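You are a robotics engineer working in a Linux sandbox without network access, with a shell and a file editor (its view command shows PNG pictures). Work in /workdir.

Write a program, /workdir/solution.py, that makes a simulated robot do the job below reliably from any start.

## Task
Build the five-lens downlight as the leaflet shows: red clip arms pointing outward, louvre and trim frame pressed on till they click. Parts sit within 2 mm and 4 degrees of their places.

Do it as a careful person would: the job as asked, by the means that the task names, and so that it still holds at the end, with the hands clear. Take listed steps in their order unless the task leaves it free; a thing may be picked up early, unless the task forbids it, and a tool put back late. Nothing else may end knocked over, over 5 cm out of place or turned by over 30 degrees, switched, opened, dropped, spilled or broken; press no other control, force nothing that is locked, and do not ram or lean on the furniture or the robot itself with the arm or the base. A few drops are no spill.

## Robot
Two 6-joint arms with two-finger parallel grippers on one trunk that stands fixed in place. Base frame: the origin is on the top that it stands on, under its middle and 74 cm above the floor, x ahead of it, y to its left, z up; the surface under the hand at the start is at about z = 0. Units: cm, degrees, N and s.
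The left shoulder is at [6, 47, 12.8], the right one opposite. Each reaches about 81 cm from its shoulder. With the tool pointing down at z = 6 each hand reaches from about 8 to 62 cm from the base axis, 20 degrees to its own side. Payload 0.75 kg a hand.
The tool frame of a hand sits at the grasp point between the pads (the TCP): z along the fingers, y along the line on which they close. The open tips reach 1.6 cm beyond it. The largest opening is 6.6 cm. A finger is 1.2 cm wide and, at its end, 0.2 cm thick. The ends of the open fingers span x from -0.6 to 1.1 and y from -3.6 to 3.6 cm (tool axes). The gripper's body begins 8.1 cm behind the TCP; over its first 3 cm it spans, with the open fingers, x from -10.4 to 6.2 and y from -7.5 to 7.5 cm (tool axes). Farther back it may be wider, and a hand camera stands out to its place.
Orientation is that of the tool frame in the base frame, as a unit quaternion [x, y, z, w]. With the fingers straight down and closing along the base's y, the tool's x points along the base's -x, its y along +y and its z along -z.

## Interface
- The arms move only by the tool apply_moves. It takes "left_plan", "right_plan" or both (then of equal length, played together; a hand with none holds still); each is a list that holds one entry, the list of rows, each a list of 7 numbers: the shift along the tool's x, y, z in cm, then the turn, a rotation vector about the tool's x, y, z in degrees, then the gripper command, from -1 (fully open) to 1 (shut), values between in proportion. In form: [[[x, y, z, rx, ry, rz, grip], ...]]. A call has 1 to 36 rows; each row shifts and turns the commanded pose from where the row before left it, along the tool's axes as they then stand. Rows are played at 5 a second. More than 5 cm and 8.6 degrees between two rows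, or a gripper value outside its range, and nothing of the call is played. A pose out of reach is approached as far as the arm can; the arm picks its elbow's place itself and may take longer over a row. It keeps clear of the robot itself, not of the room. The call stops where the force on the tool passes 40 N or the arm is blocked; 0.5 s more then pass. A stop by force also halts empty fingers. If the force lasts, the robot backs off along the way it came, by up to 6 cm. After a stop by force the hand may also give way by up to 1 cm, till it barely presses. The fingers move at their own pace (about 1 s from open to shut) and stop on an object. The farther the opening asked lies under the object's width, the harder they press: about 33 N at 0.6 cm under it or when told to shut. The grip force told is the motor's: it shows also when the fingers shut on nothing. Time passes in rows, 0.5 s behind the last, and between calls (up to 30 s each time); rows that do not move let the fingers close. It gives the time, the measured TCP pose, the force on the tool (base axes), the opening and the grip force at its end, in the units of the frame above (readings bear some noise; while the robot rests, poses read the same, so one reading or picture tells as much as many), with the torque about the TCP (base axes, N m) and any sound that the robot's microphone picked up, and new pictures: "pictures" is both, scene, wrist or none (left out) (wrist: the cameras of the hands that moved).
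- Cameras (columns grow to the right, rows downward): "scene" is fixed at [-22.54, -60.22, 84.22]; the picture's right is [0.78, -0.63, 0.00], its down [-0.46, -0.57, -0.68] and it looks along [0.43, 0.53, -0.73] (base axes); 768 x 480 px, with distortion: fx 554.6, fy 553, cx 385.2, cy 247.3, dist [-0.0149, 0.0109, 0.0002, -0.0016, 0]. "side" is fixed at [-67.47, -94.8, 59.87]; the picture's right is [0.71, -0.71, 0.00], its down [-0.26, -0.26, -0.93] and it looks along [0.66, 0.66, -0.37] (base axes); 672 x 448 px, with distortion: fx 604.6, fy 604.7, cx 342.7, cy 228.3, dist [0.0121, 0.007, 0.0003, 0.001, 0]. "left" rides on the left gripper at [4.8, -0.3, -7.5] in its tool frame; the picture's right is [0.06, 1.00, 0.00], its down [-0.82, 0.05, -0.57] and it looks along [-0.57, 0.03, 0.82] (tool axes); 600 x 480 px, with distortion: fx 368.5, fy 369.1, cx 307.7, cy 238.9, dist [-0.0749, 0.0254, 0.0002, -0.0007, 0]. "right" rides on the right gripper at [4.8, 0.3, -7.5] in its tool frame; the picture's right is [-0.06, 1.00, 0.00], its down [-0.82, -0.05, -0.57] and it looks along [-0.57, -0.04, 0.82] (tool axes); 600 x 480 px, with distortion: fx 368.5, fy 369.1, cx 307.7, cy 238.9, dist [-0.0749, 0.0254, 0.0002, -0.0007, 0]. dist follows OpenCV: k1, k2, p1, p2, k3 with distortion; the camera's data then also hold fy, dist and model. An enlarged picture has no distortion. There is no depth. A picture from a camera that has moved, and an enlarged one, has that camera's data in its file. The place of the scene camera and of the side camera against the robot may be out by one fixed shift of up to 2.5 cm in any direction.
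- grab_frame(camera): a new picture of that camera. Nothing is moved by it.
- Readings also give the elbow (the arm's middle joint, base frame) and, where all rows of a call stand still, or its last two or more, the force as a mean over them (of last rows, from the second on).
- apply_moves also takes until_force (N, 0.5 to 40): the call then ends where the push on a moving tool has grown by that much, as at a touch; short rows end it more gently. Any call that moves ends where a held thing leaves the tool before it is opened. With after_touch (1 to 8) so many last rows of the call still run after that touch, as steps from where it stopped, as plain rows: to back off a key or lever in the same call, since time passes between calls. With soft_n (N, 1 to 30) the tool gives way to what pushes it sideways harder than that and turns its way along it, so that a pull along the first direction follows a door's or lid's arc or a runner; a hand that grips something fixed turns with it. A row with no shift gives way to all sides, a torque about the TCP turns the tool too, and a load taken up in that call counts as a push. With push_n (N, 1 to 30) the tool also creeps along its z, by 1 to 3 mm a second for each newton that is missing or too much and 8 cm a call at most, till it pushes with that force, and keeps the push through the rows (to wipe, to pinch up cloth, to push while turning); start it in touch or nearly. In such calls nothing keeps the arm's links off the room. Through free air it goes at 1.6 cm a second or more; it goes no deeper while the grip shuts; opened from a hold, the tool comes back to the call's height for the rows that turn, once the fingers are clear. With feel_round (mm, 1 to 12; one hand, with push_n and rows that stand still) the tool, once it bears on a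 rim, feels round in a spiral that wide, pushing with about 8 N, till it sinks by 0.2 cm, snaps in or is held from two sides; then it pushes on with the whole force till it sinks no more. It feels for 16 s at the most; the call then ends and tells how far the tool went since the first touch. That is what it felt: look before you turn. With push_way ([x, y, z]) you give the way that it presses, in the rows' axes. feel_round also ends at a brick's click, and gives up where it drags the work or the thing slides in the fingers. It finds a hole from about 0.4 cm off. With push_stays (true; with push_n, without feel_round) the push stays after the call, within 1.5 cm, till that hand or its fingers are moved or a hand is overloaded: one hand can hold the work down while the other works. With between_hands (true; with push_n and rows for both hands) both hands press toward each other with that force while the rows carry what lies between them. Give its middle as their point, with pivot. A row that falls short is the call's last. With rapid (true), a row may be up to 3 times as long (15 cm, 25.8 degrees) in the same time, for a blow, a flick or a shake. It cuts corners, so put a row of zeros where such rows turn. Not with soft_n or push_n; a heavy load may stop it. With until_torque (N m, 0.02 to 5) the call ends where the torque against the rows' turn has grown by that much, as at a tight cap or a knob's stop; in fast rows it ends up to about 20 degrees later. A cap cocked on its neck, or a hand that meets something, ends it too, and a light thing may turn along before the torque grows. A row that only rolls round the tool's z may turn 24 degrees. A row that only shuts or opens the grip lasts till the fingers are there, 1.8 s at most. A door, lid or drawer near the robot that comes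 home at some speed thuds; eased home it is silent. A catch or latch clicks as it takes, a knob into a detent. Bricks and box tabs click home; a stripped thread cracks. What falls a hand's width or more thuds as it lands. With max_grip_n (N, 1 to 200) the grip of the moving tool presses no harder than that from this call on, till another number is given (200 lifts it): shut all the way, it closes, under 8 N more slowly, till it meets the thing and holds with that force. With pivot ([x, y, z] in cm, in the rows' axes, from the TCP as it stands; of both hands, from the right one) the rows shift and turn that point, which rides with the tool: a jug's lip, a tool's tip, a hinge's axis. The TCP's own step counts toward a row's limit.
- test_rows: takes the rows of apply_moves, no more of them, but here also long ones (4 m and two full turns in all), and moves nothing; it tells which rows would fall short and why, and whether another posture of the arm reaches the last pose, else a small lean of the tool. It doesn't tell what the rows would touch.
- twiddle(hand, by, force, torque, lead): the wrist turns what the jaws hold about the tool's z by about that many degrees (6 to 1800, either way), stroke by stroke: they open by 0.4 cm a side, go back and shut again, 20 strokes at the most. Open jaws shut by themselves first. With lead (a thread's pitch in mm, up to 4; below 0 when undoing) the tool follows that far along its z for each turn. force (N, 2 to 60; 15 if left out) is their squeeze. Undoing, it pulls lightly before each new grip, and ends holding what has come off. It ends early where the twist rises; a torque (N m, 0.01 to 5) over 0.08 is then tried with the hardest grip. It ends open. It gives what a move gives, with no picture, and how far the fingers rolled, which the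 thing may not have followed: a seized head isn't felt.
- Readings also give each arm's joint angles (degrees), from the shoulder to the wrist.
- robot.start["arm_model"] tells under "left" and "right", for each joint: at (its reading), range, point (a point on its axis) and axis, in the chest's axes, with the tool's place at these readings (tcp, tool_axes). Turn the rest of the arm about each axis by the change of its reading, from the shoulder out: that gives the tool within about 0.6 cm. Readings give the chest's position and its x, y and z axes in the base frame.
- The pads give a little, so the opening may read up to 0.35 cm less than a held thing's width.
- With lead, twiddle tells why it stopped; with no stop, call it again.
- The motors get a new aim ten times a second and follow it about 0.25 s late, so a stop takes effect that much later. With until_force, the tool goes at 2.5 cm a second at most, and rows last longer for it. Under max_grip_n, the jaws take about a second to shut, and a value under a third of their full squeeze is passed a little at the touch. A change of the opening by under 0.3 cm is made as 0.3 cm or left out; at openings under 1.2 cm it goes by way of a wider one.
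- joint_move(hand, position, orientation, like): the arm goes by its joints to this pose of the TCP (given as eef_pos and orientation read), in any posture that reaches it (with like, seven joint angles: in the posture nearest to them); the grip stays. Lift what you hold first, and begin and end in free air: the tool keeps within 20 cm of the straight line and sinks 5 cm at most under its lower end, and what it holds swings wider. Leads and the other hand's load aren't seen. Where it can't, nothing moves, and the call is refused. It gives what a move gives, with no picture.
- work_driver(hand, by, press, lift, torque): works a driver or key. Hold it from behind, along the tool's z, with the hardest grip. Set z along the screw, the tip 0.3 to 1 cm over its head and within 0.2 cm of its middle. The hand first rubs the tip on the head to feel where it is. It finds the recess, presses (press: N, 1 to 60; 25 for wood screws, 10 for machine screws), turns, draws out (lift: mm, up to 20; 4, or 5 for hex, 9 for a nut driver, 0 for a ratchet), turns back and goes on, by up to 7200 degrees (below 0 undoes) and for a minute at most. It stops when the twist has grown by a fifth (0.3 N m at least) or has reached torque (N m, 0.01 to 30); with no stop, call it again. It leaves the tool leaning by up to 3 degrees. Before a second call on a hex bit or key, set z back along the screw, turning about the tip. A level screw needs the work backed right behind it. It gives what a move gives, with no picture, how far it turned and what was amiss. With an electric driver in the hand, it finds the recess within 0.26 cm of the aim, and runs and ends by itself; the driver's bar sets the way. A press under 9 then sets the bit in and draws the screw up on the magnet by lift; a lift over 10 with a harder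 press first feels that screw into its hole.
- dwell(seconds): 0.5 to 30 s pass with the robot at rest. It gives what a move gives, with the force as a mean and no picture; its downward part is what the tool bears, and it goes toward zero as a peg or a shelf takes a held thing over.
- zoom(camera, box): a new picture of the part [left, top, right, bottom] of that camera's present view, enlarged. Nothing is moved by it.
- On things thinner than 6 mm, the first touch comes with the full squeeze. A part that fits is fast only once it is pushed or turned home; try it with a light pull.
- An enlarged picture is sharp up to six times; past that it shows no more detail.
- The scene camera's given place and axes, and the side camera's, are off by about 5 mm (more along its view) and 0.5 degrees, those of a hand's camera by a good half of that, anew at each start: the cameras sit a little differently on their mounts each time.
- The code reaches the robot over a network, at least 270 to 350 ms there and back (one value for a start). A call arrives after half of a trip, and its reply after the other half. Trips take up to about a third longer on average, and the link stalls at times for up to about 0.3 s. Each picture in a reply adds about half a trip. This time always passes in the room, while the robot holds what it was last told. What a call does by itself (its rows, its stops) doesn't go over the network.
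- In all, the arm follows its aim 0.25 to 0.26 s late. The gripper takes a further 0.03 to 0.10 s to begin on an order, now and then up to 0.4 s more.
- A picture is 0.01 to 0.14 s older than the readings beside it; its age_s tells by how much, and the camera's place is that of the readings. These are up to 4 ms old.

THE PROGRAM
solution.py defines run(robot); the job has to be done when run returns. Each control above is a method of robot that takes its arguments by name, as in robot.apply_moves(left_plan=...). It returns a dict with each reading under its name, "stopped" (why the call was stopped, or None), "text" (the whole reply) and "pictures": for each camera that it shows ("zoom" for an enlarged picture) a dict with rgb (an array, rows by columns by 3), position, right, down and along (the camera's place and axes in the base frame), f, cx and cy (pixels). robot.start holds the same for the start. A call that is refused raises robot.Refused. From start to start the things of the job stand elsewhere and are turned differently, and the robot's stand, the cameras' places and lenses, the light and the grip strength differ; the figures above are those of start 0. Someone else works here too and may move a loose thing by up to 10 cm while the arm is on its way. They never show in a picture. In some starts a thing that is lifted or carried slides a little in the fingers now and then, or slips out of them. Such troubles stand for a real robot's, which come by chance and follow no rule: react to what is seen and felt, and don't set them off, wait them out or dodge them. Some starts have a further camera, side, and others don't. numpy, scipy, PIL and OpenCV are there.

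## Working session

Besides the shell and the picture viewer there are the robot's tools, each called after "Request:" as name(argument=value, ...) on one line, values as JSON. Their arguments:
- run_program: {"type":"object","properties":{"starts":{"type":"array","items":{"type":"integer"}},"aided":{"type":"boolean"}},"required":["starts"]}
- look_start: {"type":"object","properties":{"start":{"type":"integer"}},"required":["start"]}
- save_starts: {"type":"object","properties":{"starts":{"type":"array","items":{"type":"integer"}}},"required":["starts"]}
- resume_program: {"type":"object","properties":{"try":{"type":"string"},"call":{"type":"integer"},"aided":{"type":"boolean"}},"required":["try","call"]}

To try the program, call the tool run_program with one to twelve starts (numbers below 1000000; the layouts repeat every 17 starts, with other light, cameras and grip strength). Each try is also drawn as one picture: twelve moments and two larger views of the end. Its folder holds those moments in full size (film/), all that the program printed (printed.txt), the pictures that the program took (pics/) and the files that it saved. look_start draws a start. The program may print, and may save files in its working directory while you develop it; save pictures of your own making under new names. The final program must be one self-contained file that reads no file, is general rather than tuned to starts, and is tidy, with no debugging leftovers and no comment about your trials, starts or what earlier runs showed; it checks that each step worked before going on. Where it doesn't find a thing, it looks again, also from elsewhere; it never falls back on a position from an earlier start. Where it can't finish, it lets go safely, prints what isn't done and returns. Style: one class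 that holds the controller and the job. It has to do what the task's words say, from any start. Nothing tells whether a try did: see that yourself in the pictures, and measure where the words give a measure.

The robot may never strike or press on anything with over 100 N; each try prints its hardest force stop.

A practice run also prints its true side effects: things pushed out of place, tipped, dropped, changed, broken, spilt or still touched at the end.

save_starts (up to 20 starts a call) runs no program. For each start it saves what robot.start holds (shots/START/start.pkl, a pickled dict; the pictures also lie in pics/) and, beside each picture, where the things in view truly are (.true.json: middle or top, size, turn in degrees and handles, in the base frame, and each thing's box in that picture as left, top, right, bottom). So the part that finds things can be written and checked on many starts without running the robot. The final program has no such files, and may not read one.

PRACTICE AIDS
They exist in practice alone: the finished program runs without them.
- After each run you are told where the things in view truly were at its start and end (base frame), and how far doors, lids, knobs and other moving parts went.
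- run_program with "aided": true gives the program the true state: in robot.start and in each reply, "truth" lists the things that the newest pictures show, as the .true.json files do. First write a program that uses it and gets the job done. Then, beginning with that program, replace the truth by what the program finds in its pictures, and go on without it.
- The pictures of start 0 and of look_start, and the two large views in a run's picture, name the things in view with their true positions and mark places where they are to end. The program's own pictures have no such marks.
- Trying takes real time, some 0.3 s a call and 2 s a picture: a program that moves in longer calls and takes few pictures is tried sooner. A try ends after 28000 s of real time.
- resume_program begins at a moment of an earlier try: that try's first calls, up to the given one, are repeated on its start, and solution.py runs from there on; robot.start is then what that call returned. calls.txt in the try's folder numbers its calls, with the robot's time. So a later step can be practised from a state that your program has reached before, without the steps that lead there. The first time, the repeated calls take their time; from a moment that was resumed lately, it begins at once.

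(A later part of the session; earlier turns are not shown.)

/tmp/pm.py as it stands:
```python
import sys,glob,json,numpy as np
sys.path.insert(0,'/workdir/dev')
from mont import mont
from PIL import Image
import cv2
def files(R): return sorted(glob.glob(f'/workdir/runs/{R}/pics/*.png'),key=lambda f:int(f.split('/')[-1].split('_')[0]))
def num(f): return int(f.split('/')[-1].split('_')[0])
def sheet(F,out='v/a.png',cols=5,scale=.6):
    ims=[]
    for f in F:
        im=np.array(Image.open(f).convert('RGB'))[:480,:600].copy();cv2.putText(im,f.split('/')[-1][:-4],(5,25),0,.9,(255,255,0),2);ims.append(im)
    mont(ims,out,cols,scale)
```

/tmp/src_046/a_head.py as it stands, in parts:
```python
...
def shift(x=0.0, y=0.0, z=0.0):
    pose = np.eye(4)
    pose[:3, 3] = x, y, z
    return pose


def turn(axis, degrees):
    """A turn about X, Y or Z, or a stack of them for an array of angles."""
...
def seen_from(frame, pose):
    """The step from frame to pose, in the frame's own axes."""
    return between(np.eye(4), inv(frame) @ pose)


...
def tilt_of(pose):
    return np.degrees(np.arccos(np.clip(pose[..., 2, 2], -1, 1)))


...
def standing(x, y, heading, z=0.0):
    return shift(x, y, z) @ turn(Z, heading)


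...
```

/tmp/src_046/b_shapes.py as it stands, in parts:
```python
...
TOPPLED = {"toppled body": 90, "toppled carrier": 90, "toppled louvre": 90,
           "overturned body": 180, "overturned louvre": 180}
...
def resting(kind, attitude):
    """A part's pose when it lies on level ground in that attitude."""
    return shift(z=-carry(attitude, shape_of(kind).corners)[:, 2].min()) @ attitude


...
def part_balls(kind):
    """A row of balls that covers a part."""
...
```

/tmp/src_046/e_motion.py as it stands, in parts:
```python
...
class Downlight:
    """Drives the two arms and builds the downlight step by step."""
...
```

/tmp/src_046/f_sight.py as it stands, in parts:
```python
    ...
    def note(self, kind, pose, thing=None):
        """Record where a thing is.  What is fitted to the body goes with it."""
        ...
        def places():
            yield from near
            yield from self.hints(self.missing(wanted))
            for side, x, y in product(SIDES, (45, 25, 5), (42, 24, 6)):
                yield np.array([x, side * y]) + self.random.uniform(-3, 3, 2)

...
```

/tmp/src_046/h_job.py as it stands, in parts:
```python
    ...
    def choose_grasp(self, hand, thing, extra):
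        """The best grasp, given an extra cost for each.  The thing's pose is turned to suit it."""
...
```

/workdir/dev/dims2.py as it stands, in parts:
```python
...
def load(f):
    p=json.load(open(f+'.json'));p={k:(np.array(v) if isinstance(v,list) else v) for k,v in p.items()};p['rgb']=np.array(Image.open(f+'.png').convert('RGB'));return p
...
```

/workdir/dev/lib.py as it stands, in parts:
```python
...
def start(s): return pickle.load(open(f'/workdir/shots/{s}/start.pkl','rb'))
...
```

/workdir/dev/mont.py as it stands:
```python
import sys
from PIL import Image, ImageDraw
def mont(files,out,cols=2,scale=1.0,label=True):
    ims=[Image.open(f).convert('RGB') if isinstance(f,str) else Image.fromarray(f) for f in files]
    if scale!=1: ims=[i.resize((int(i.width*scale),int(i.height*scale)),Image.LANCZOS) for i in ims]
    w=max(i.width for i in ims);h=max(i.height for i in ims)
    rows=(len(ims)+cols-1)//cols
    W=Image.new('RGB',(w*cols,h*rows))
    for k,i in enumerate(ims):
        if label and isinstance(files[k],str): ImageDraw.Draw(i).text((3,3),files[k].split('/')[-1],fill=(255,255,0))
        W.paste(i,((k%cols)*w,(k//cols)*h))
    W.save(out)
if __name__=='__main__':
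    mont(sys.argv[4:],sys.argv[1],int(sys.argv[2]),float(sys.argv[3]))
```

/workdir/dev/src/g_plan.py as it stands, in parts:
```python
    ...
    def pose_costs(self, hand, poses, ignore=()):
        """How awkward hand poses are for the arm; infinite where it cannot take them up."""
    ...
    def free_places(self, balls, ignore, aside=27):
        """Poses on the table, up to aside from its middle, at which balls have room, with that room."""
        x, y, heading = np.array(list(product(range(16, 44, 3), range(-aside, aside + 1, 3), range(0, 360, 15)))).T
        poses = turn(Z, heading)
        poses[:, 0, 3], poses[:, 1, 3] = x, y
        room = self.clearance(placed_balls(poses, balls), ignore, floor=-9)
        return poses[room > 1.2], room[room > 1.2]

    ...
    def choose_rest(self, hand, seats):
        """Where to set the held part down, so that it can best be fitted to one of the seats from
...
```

View /workdir/v/a.png

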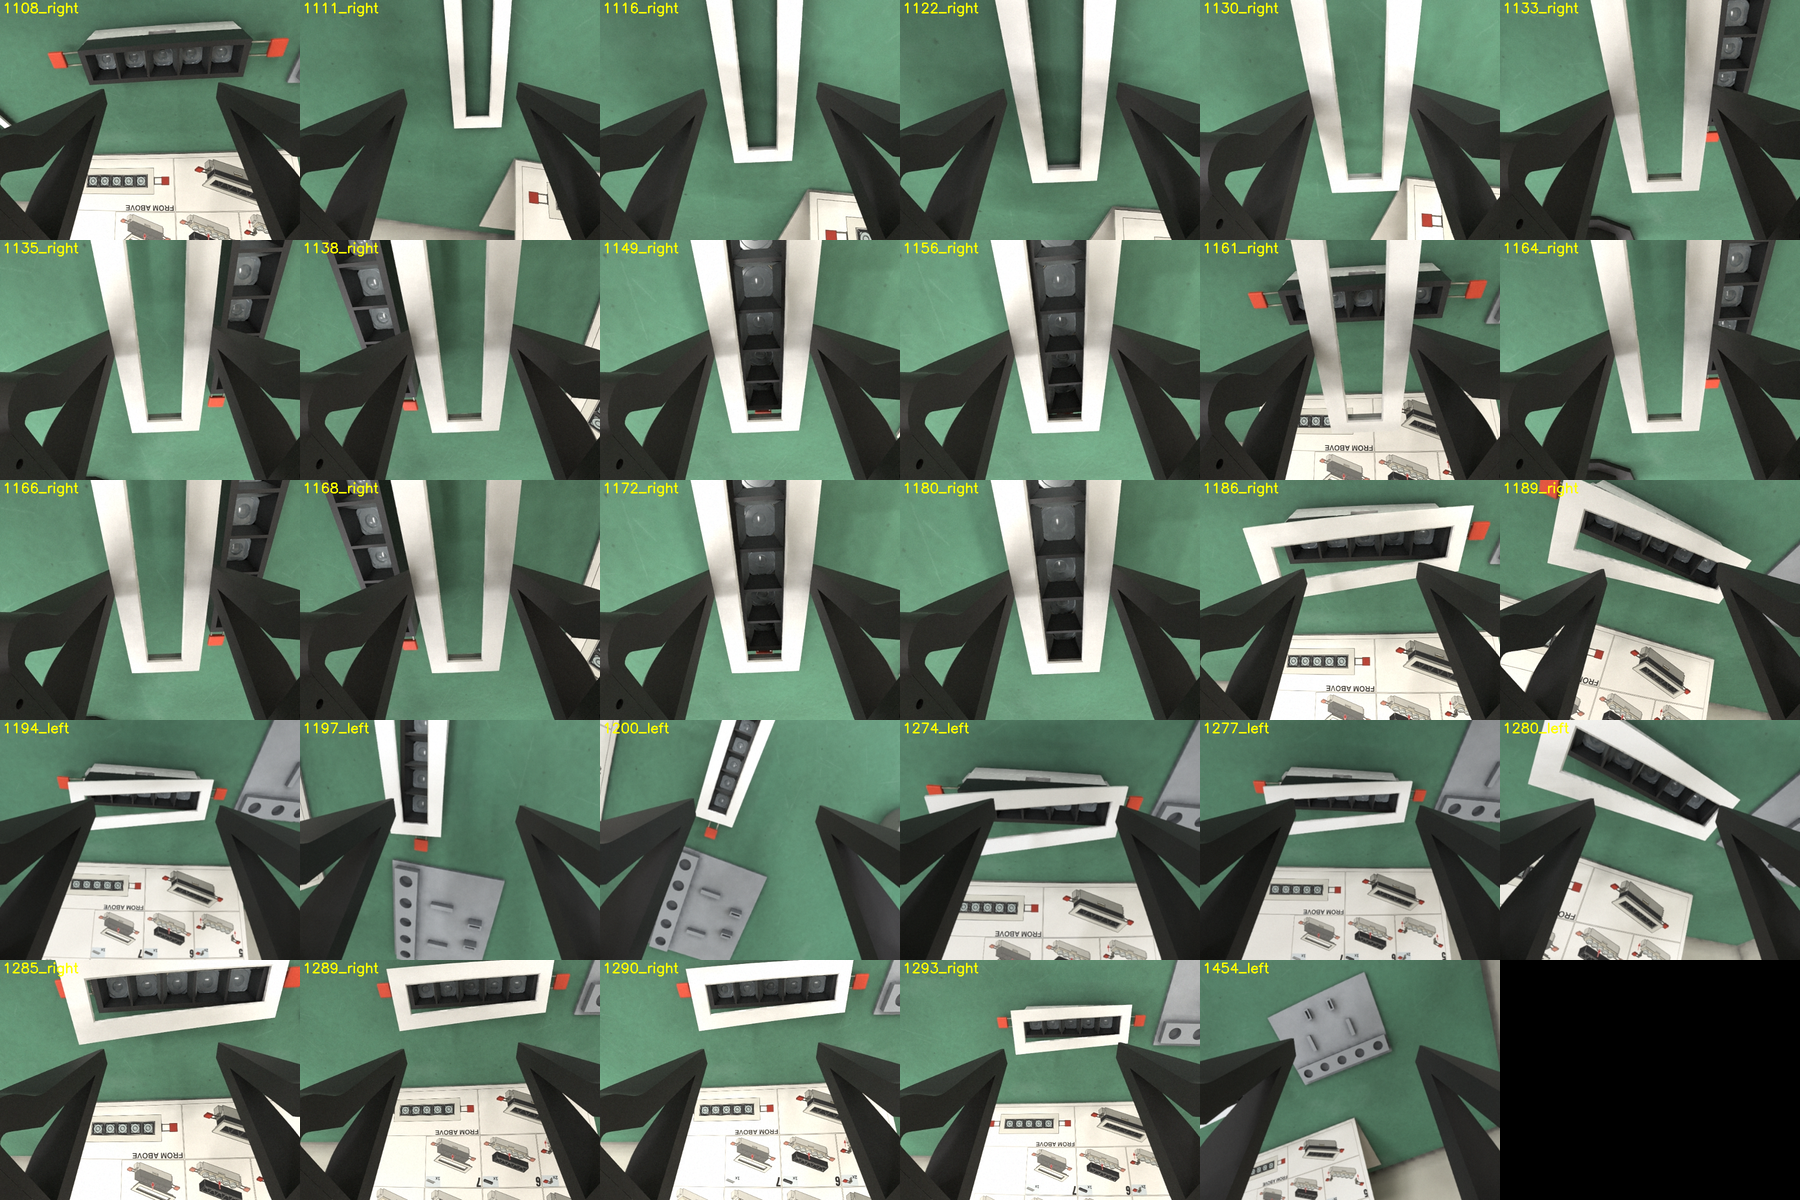

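```bash
cd /workdir; python3 - <<'E'
exec(open('/tmp/pm.py').read())
F=files('048_start228')
G=[f for f in F if 150<=num(f)<=900]
print(len(G),[num(f) for f in G])
sheet(G[4:76:2],'v/a.png',6,.5)
F=files('048_start227')
sheet([f for f in F if 45<=num(f)<=330][:36],'v/b.png',6,.5)
E
```

```text
134 [153, 162, 170, 173, 179, 183, 188, 192, 201, 204, 220, 224, 230, 234, 243, 246, 262, 266, 271, 274, 283, 286, 302, 305, 310, 313, 322, 325, 341, 344, 356, 358, 364, 367, 383, 386, 391, 395, 403, 406, 422, 425, 430, 432, 441, 444, 459, 463, 468, 473, 482, 485, 500, 503, 509, 511, 520, 523, 538, 541, 547, 551, 559, 562, 578, 582, 591, 595, 603, 606, 621, 624, 627, 630, 633, 636, 639, 642, 646, 650, 653, 658, 661, 664, 667, 671, 675, 678, 683, 686, 698, 702, 705, 708, 713, 716, 719, 722, 728, 736, 739, 746, 749, 764, 768, 772, 776, 784, 787, 801, 804, 809, 812, 820, 823, 834, 837, 840, 843, 846, 849, 852, 855, 858, 861, 864, 870, 873, 876, 879, 882, 888, 892, 898]
```

View /workdir/v/a.png

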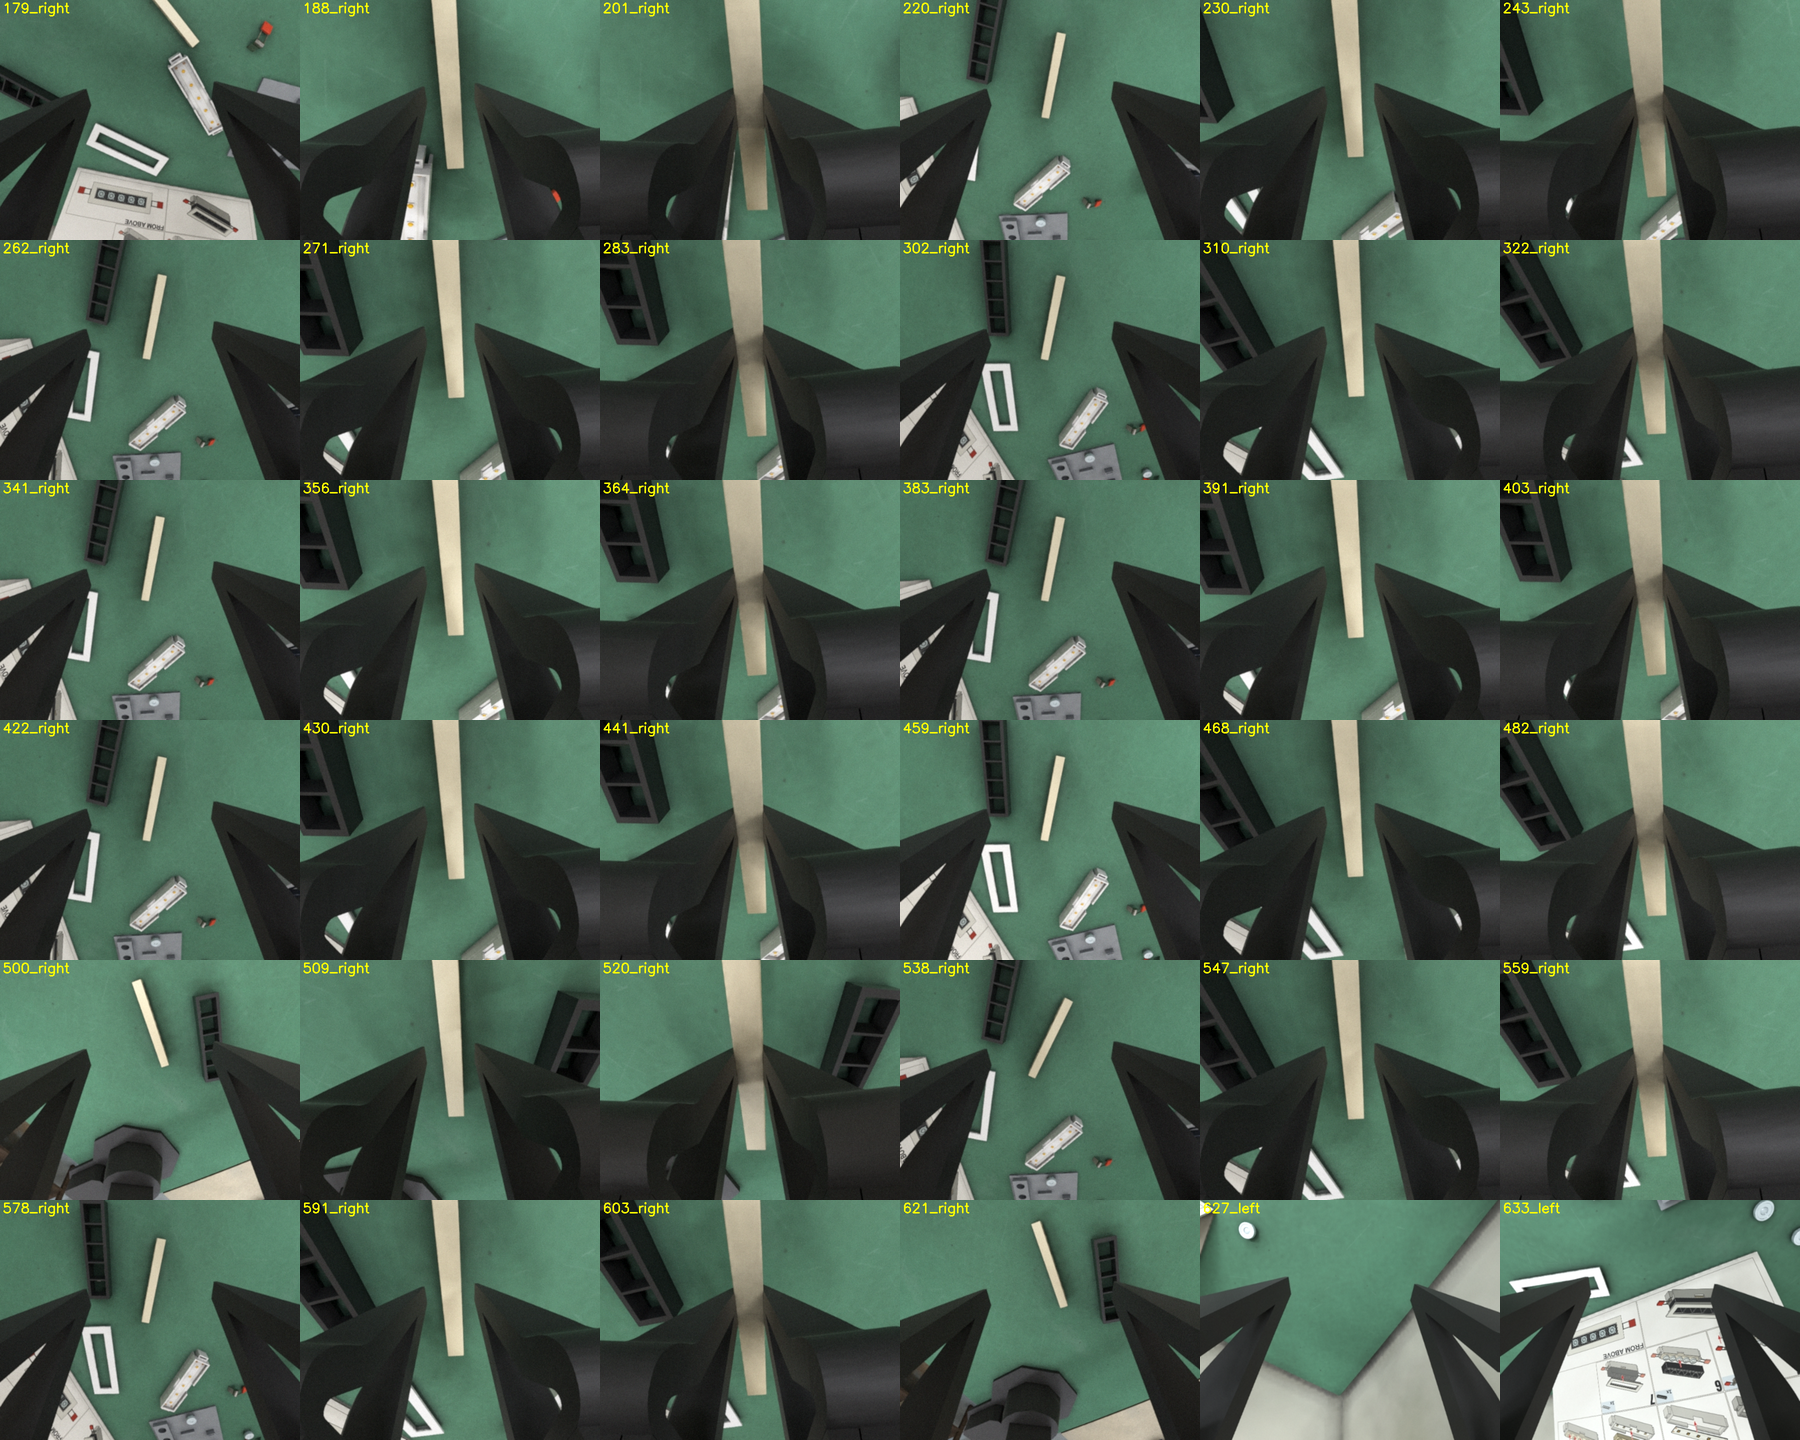

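View /workdir/v/b.png

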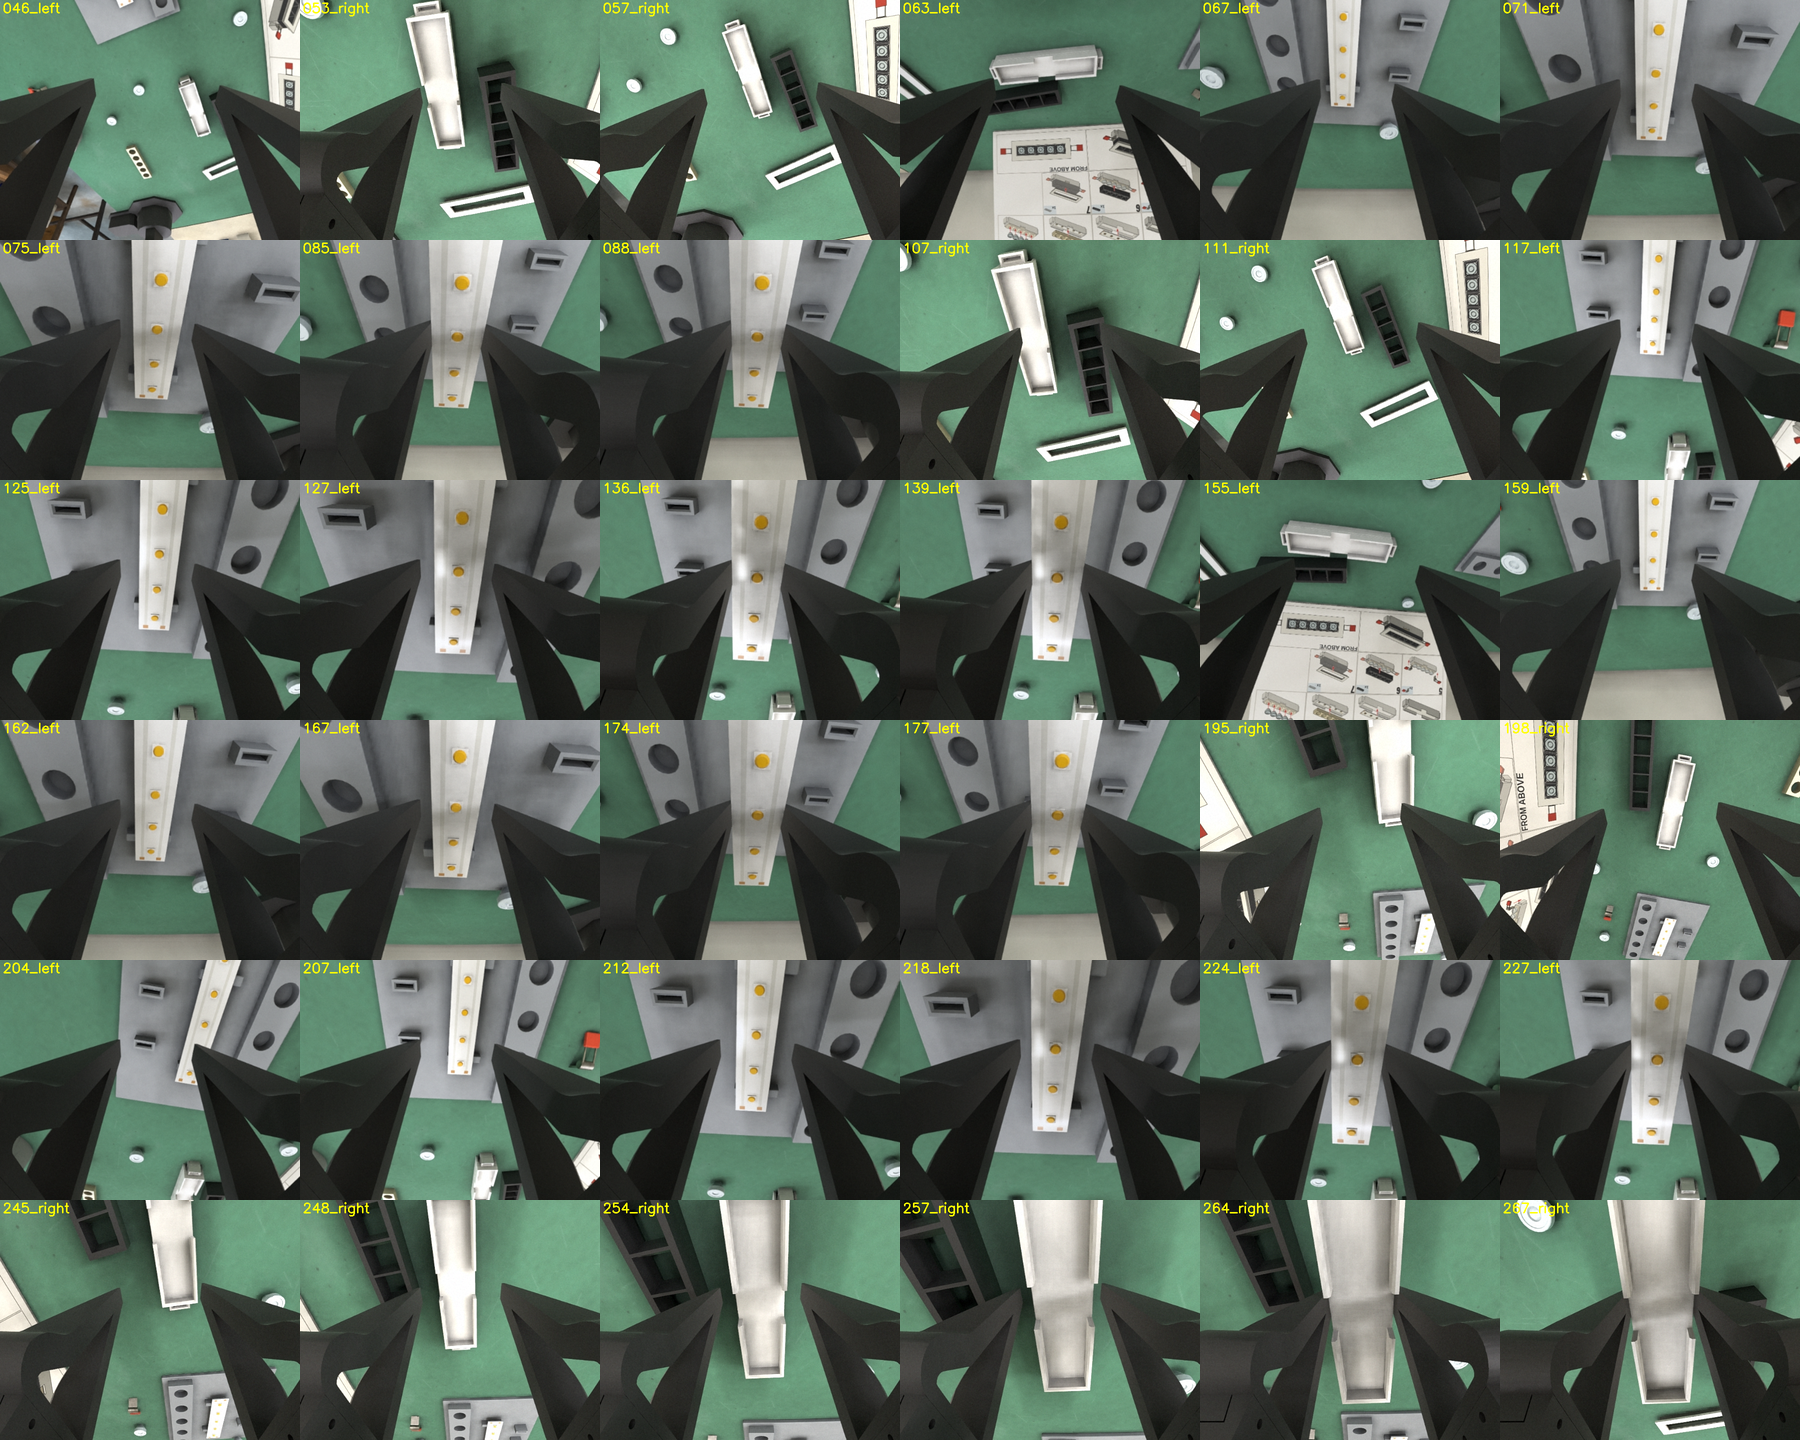

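```bash
cd /workdir; python3 - <<'E'
exec(open('/tmp/pm.py').read())
F=files('048_start228')
G=[f for f in F if 120<=num(f)<=183]
sheet(G,'v/a.png',5,.6)
for f in G:
    j=json.load(open(f[:-3]+'json'));print(num(f),j['position'],j['along'],j['right'])
E
sed -n '150,175p' runs/048_start228/calls.txt | tr '\n' ';'
cat > /tmp/t3.py <<'E'
exec(open('dev/lib.py').read())
for kind in TOPPLED:
    d=Downlight(SimpleNamespace(start=start(7)));d.note('body',standing(28,0.5,45)) if 'body' not in kind else 0
    p=d.note(kind,standing(28,-22,70));h='right'
    g=d.choose_grasp(h,p,0.0);p.in_hand=inv(g);d.held[h]=p
    r=d.choose_rest(h,[]);print(kind,seen_from(np.eye(4),g),'tilt',tilt_of(r),r[:3,3])
    balls = part_balls(kind) + [0, 0, 0, 3.0];places,_=d.free_places(balls,[],42)
    for t in (40,45,50,55,60):
        poses=places@resting(kind,turn(X,-t));c=sum(d.pose_costs(h,shift(z=z)@poses@g) for z in(0,7))/2;print('  ',t,c.min().round(1),(c<20).sum())
E
python3 /tmp/t3.py
```

```text
127 [30.75, 3.49, 12.04] [-0.3537, -0.436, -0.8275] [0.7471, -0.664, 0.0306]
135 [30.82, 3.65, 11.01] [-0.3529, -0.4344, -0.8288] [0.7478, -0.6633, 0.0292]
141 [32.87, -4.48, 20.61] [-0.5011, 0.462, -0.7317] [-0.6542, -0.7558, -0.0292]
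145 [16.67, 11.99, 10.33] [-0.2798, -0.9148, -0.2915] [0.9593, -0.2784, -0.0473]
148 [15.68, 7.92, 6.55] [-0.3105, -0.9136, -0.2626] [0.9493, -0.3124, -0.0354]
153 [15.03, 6.58, 4.92] [-0.3125, -0.9123, -0.2648] [0.9487, -0.3141, -0.037]
162 [15.12, 5.98, 9.42] [-0.2996, -0.9169, -0.2639] [0.9524, -0.304, -0.0251]
170 [33.24, -4.08, 20.68] [-0.5091, 0.4557, -0.7302] [-0.6422, -0.7659, -0.0302]
173 [34.72, -1.61, 19.72] [-0.6641, 0.1674, -0.7286] [-0.2018, -0.9786, -0.0408]
179 [20.73, -8.39, 32.47] [0.4556, -0.0074, -0.8902] [-0.2249, 0.9666, -0.1232]
183 [17.37, -10.15, 19.79] [0.2378, 0.297, -0.9248] [-0.807, 0.5903, -0.0179]
150 347.0 s test_rows;151 350.8 s apply_moves;152 351.8 s apply_moves;153 356.3 s test_rows;154 359.1 s apply_moves;155 360.1 s apply_moves;156 363.7 s test_rows;157 365.5 s apply_moves;158 366.7 s apply_moves;159 367.9 s apply_moves;160 368.9 s apply_moves;161 370.8 s apply_moves;162 372.0 s apply_moves;163 373.2 s apply_moves;164 374.2 s apply_moves;165 375.8 s apply_moves;166 377.0 s apply_moves;167 378.2 s apply_moves;168 379.4 s apply_moves;169 380.6 s apply_moves;170 382.0 s apply_moves;171 384.2 s apply_moves;172 385.2 s apply_moves;173 386.3 s test_rows;174 389.3 s apply_moves;175 390.3 s apply_moves;toppled body [2.5 0.  2.2 0.  0.  0. ] tilt 59.99999999999999 [ 28.   -21.     1.21]
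   40 2.0 2618
   45 2.2 2530
   50 2.5 2420
   55 2.8 2332
   60 3.6 2178
toppled carrier [0.  0.  1.5 0.  0.  0. ] tilt 0.0 [ 28. -21.   0.]
   40 2.0 2056
   45 2.2 2041
   50 2.5 1808
   55 3.3 1718
   60 inf 0
toppled louvre [0.  0.  2.2 0.  0.  0. ] tilt 59.99999999999999 [ 28.   -21.     1.13]
   40 2.0 1972
   45 2.2 1965
   50 2.5 1915
   55 2.8 1624
   60 3.7 1520
overturned body [0.  0.  1.6 0.  0.  0. ] tilt 59.99999999999999 [ 28.   -21.     1.47]
   40 2.0 2658
   45 2.2 2561
   50 2.5 2466
   55 2.8 2356
   60 3.6 2228
overturned louvre [0.  0.  1.4 0.  0.  0. ] tilt 59.99999999999999 [ 28.   -21.     1.47]
   40 2.0 1994
   45 2.2 1987
   50 2.5 1946
   55 2.9 1682
   60 3.7 1564
```

View /workdir/v/a.png

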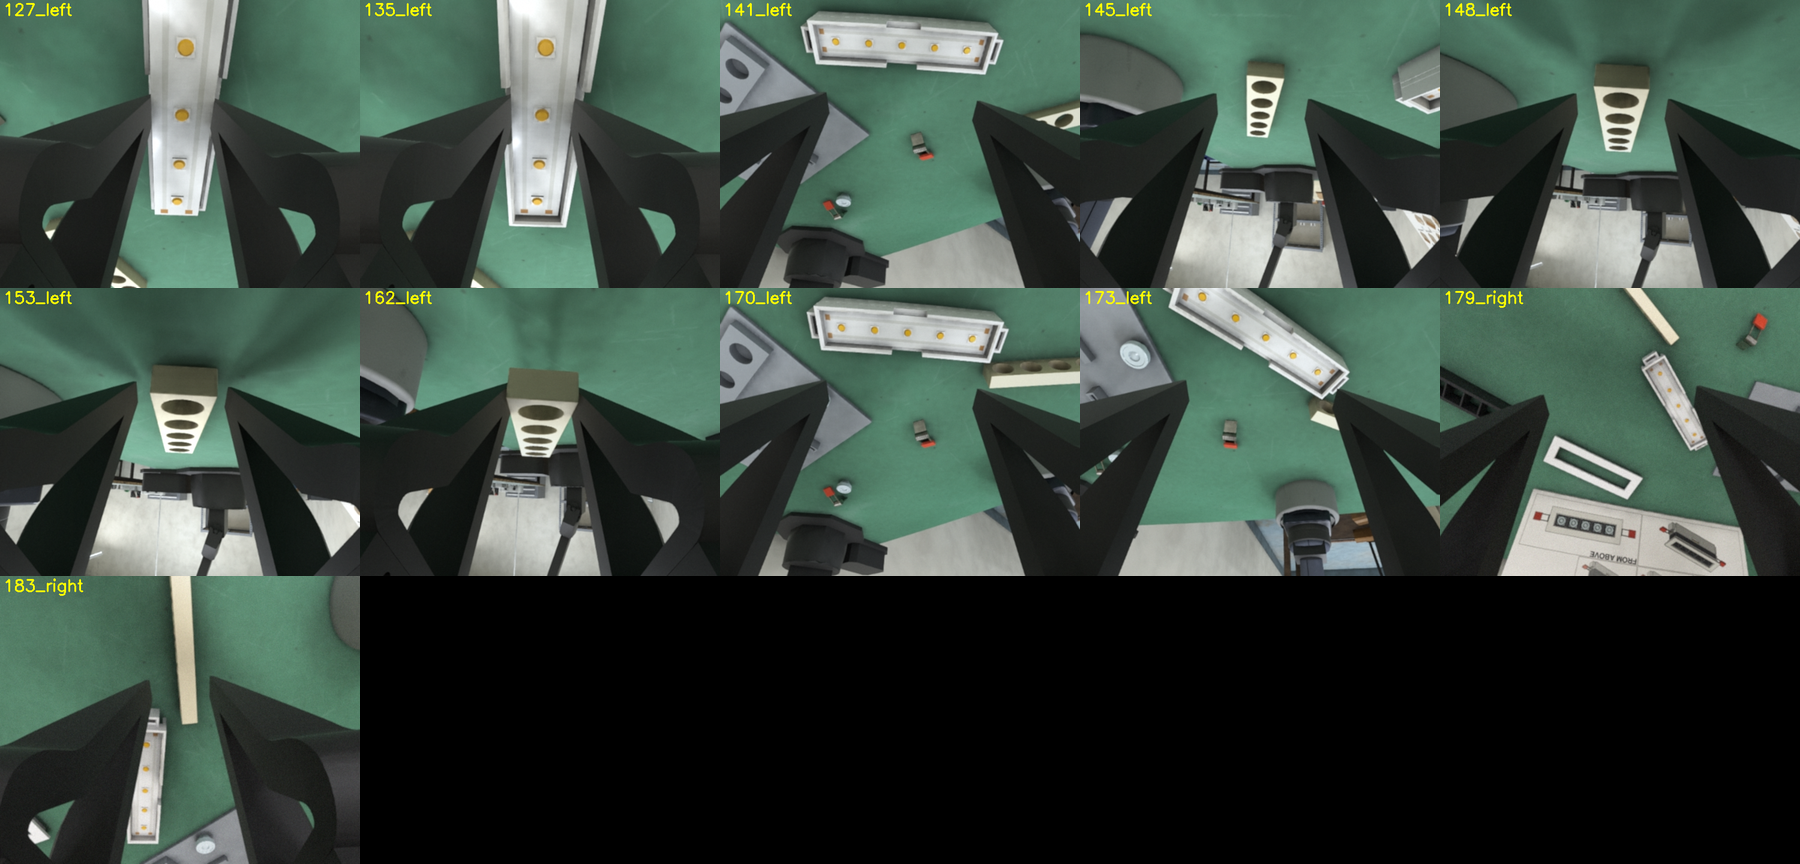

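```bash
cd /workdir; ls; cmp solution.py /tmp/final_047.py && echo same; wc solution.py; wc dev/src/*; ls runs | tail -40
```

```text
dev
pics
runs
shots
solution.py
start0
v
same
  2174  13905 112020 solution.py
   173   1006   6886 dev/src/a_head.py
   287   1866  13507 dev/src/b_shapes.py
   196   1398  10767 dev/src/c_vision.py
   201   1435  10573 dev/src/d_search.py
   293   1790  14693 dev/src/e_motion.py
   331   2220  18634 dev/src/f_sight.py
   146   1168   9307 dev/src/g_plan.py
   566   3126  29040 dev/src/h_job.py
  2193  14009 113407 total
042_start110
042_start111
042_start112
042_start113
042_start114
042_start115
042_start119
042_start136
043_start136
044_start136
045_start119
046_start207
046_start208
046_start209
046_start210
046_start211
046_start212
047_start213
047_start214
047_start215
047_start216
047_start217
047_start218
047_start219
047_start220
047_start221
047_start222
047_start223
048_start224
048_start225
048_start226
048_start227
048_start228
048_start229
048_start230
048_start231
048_start232
048_start233
048_start234
048_start235
```

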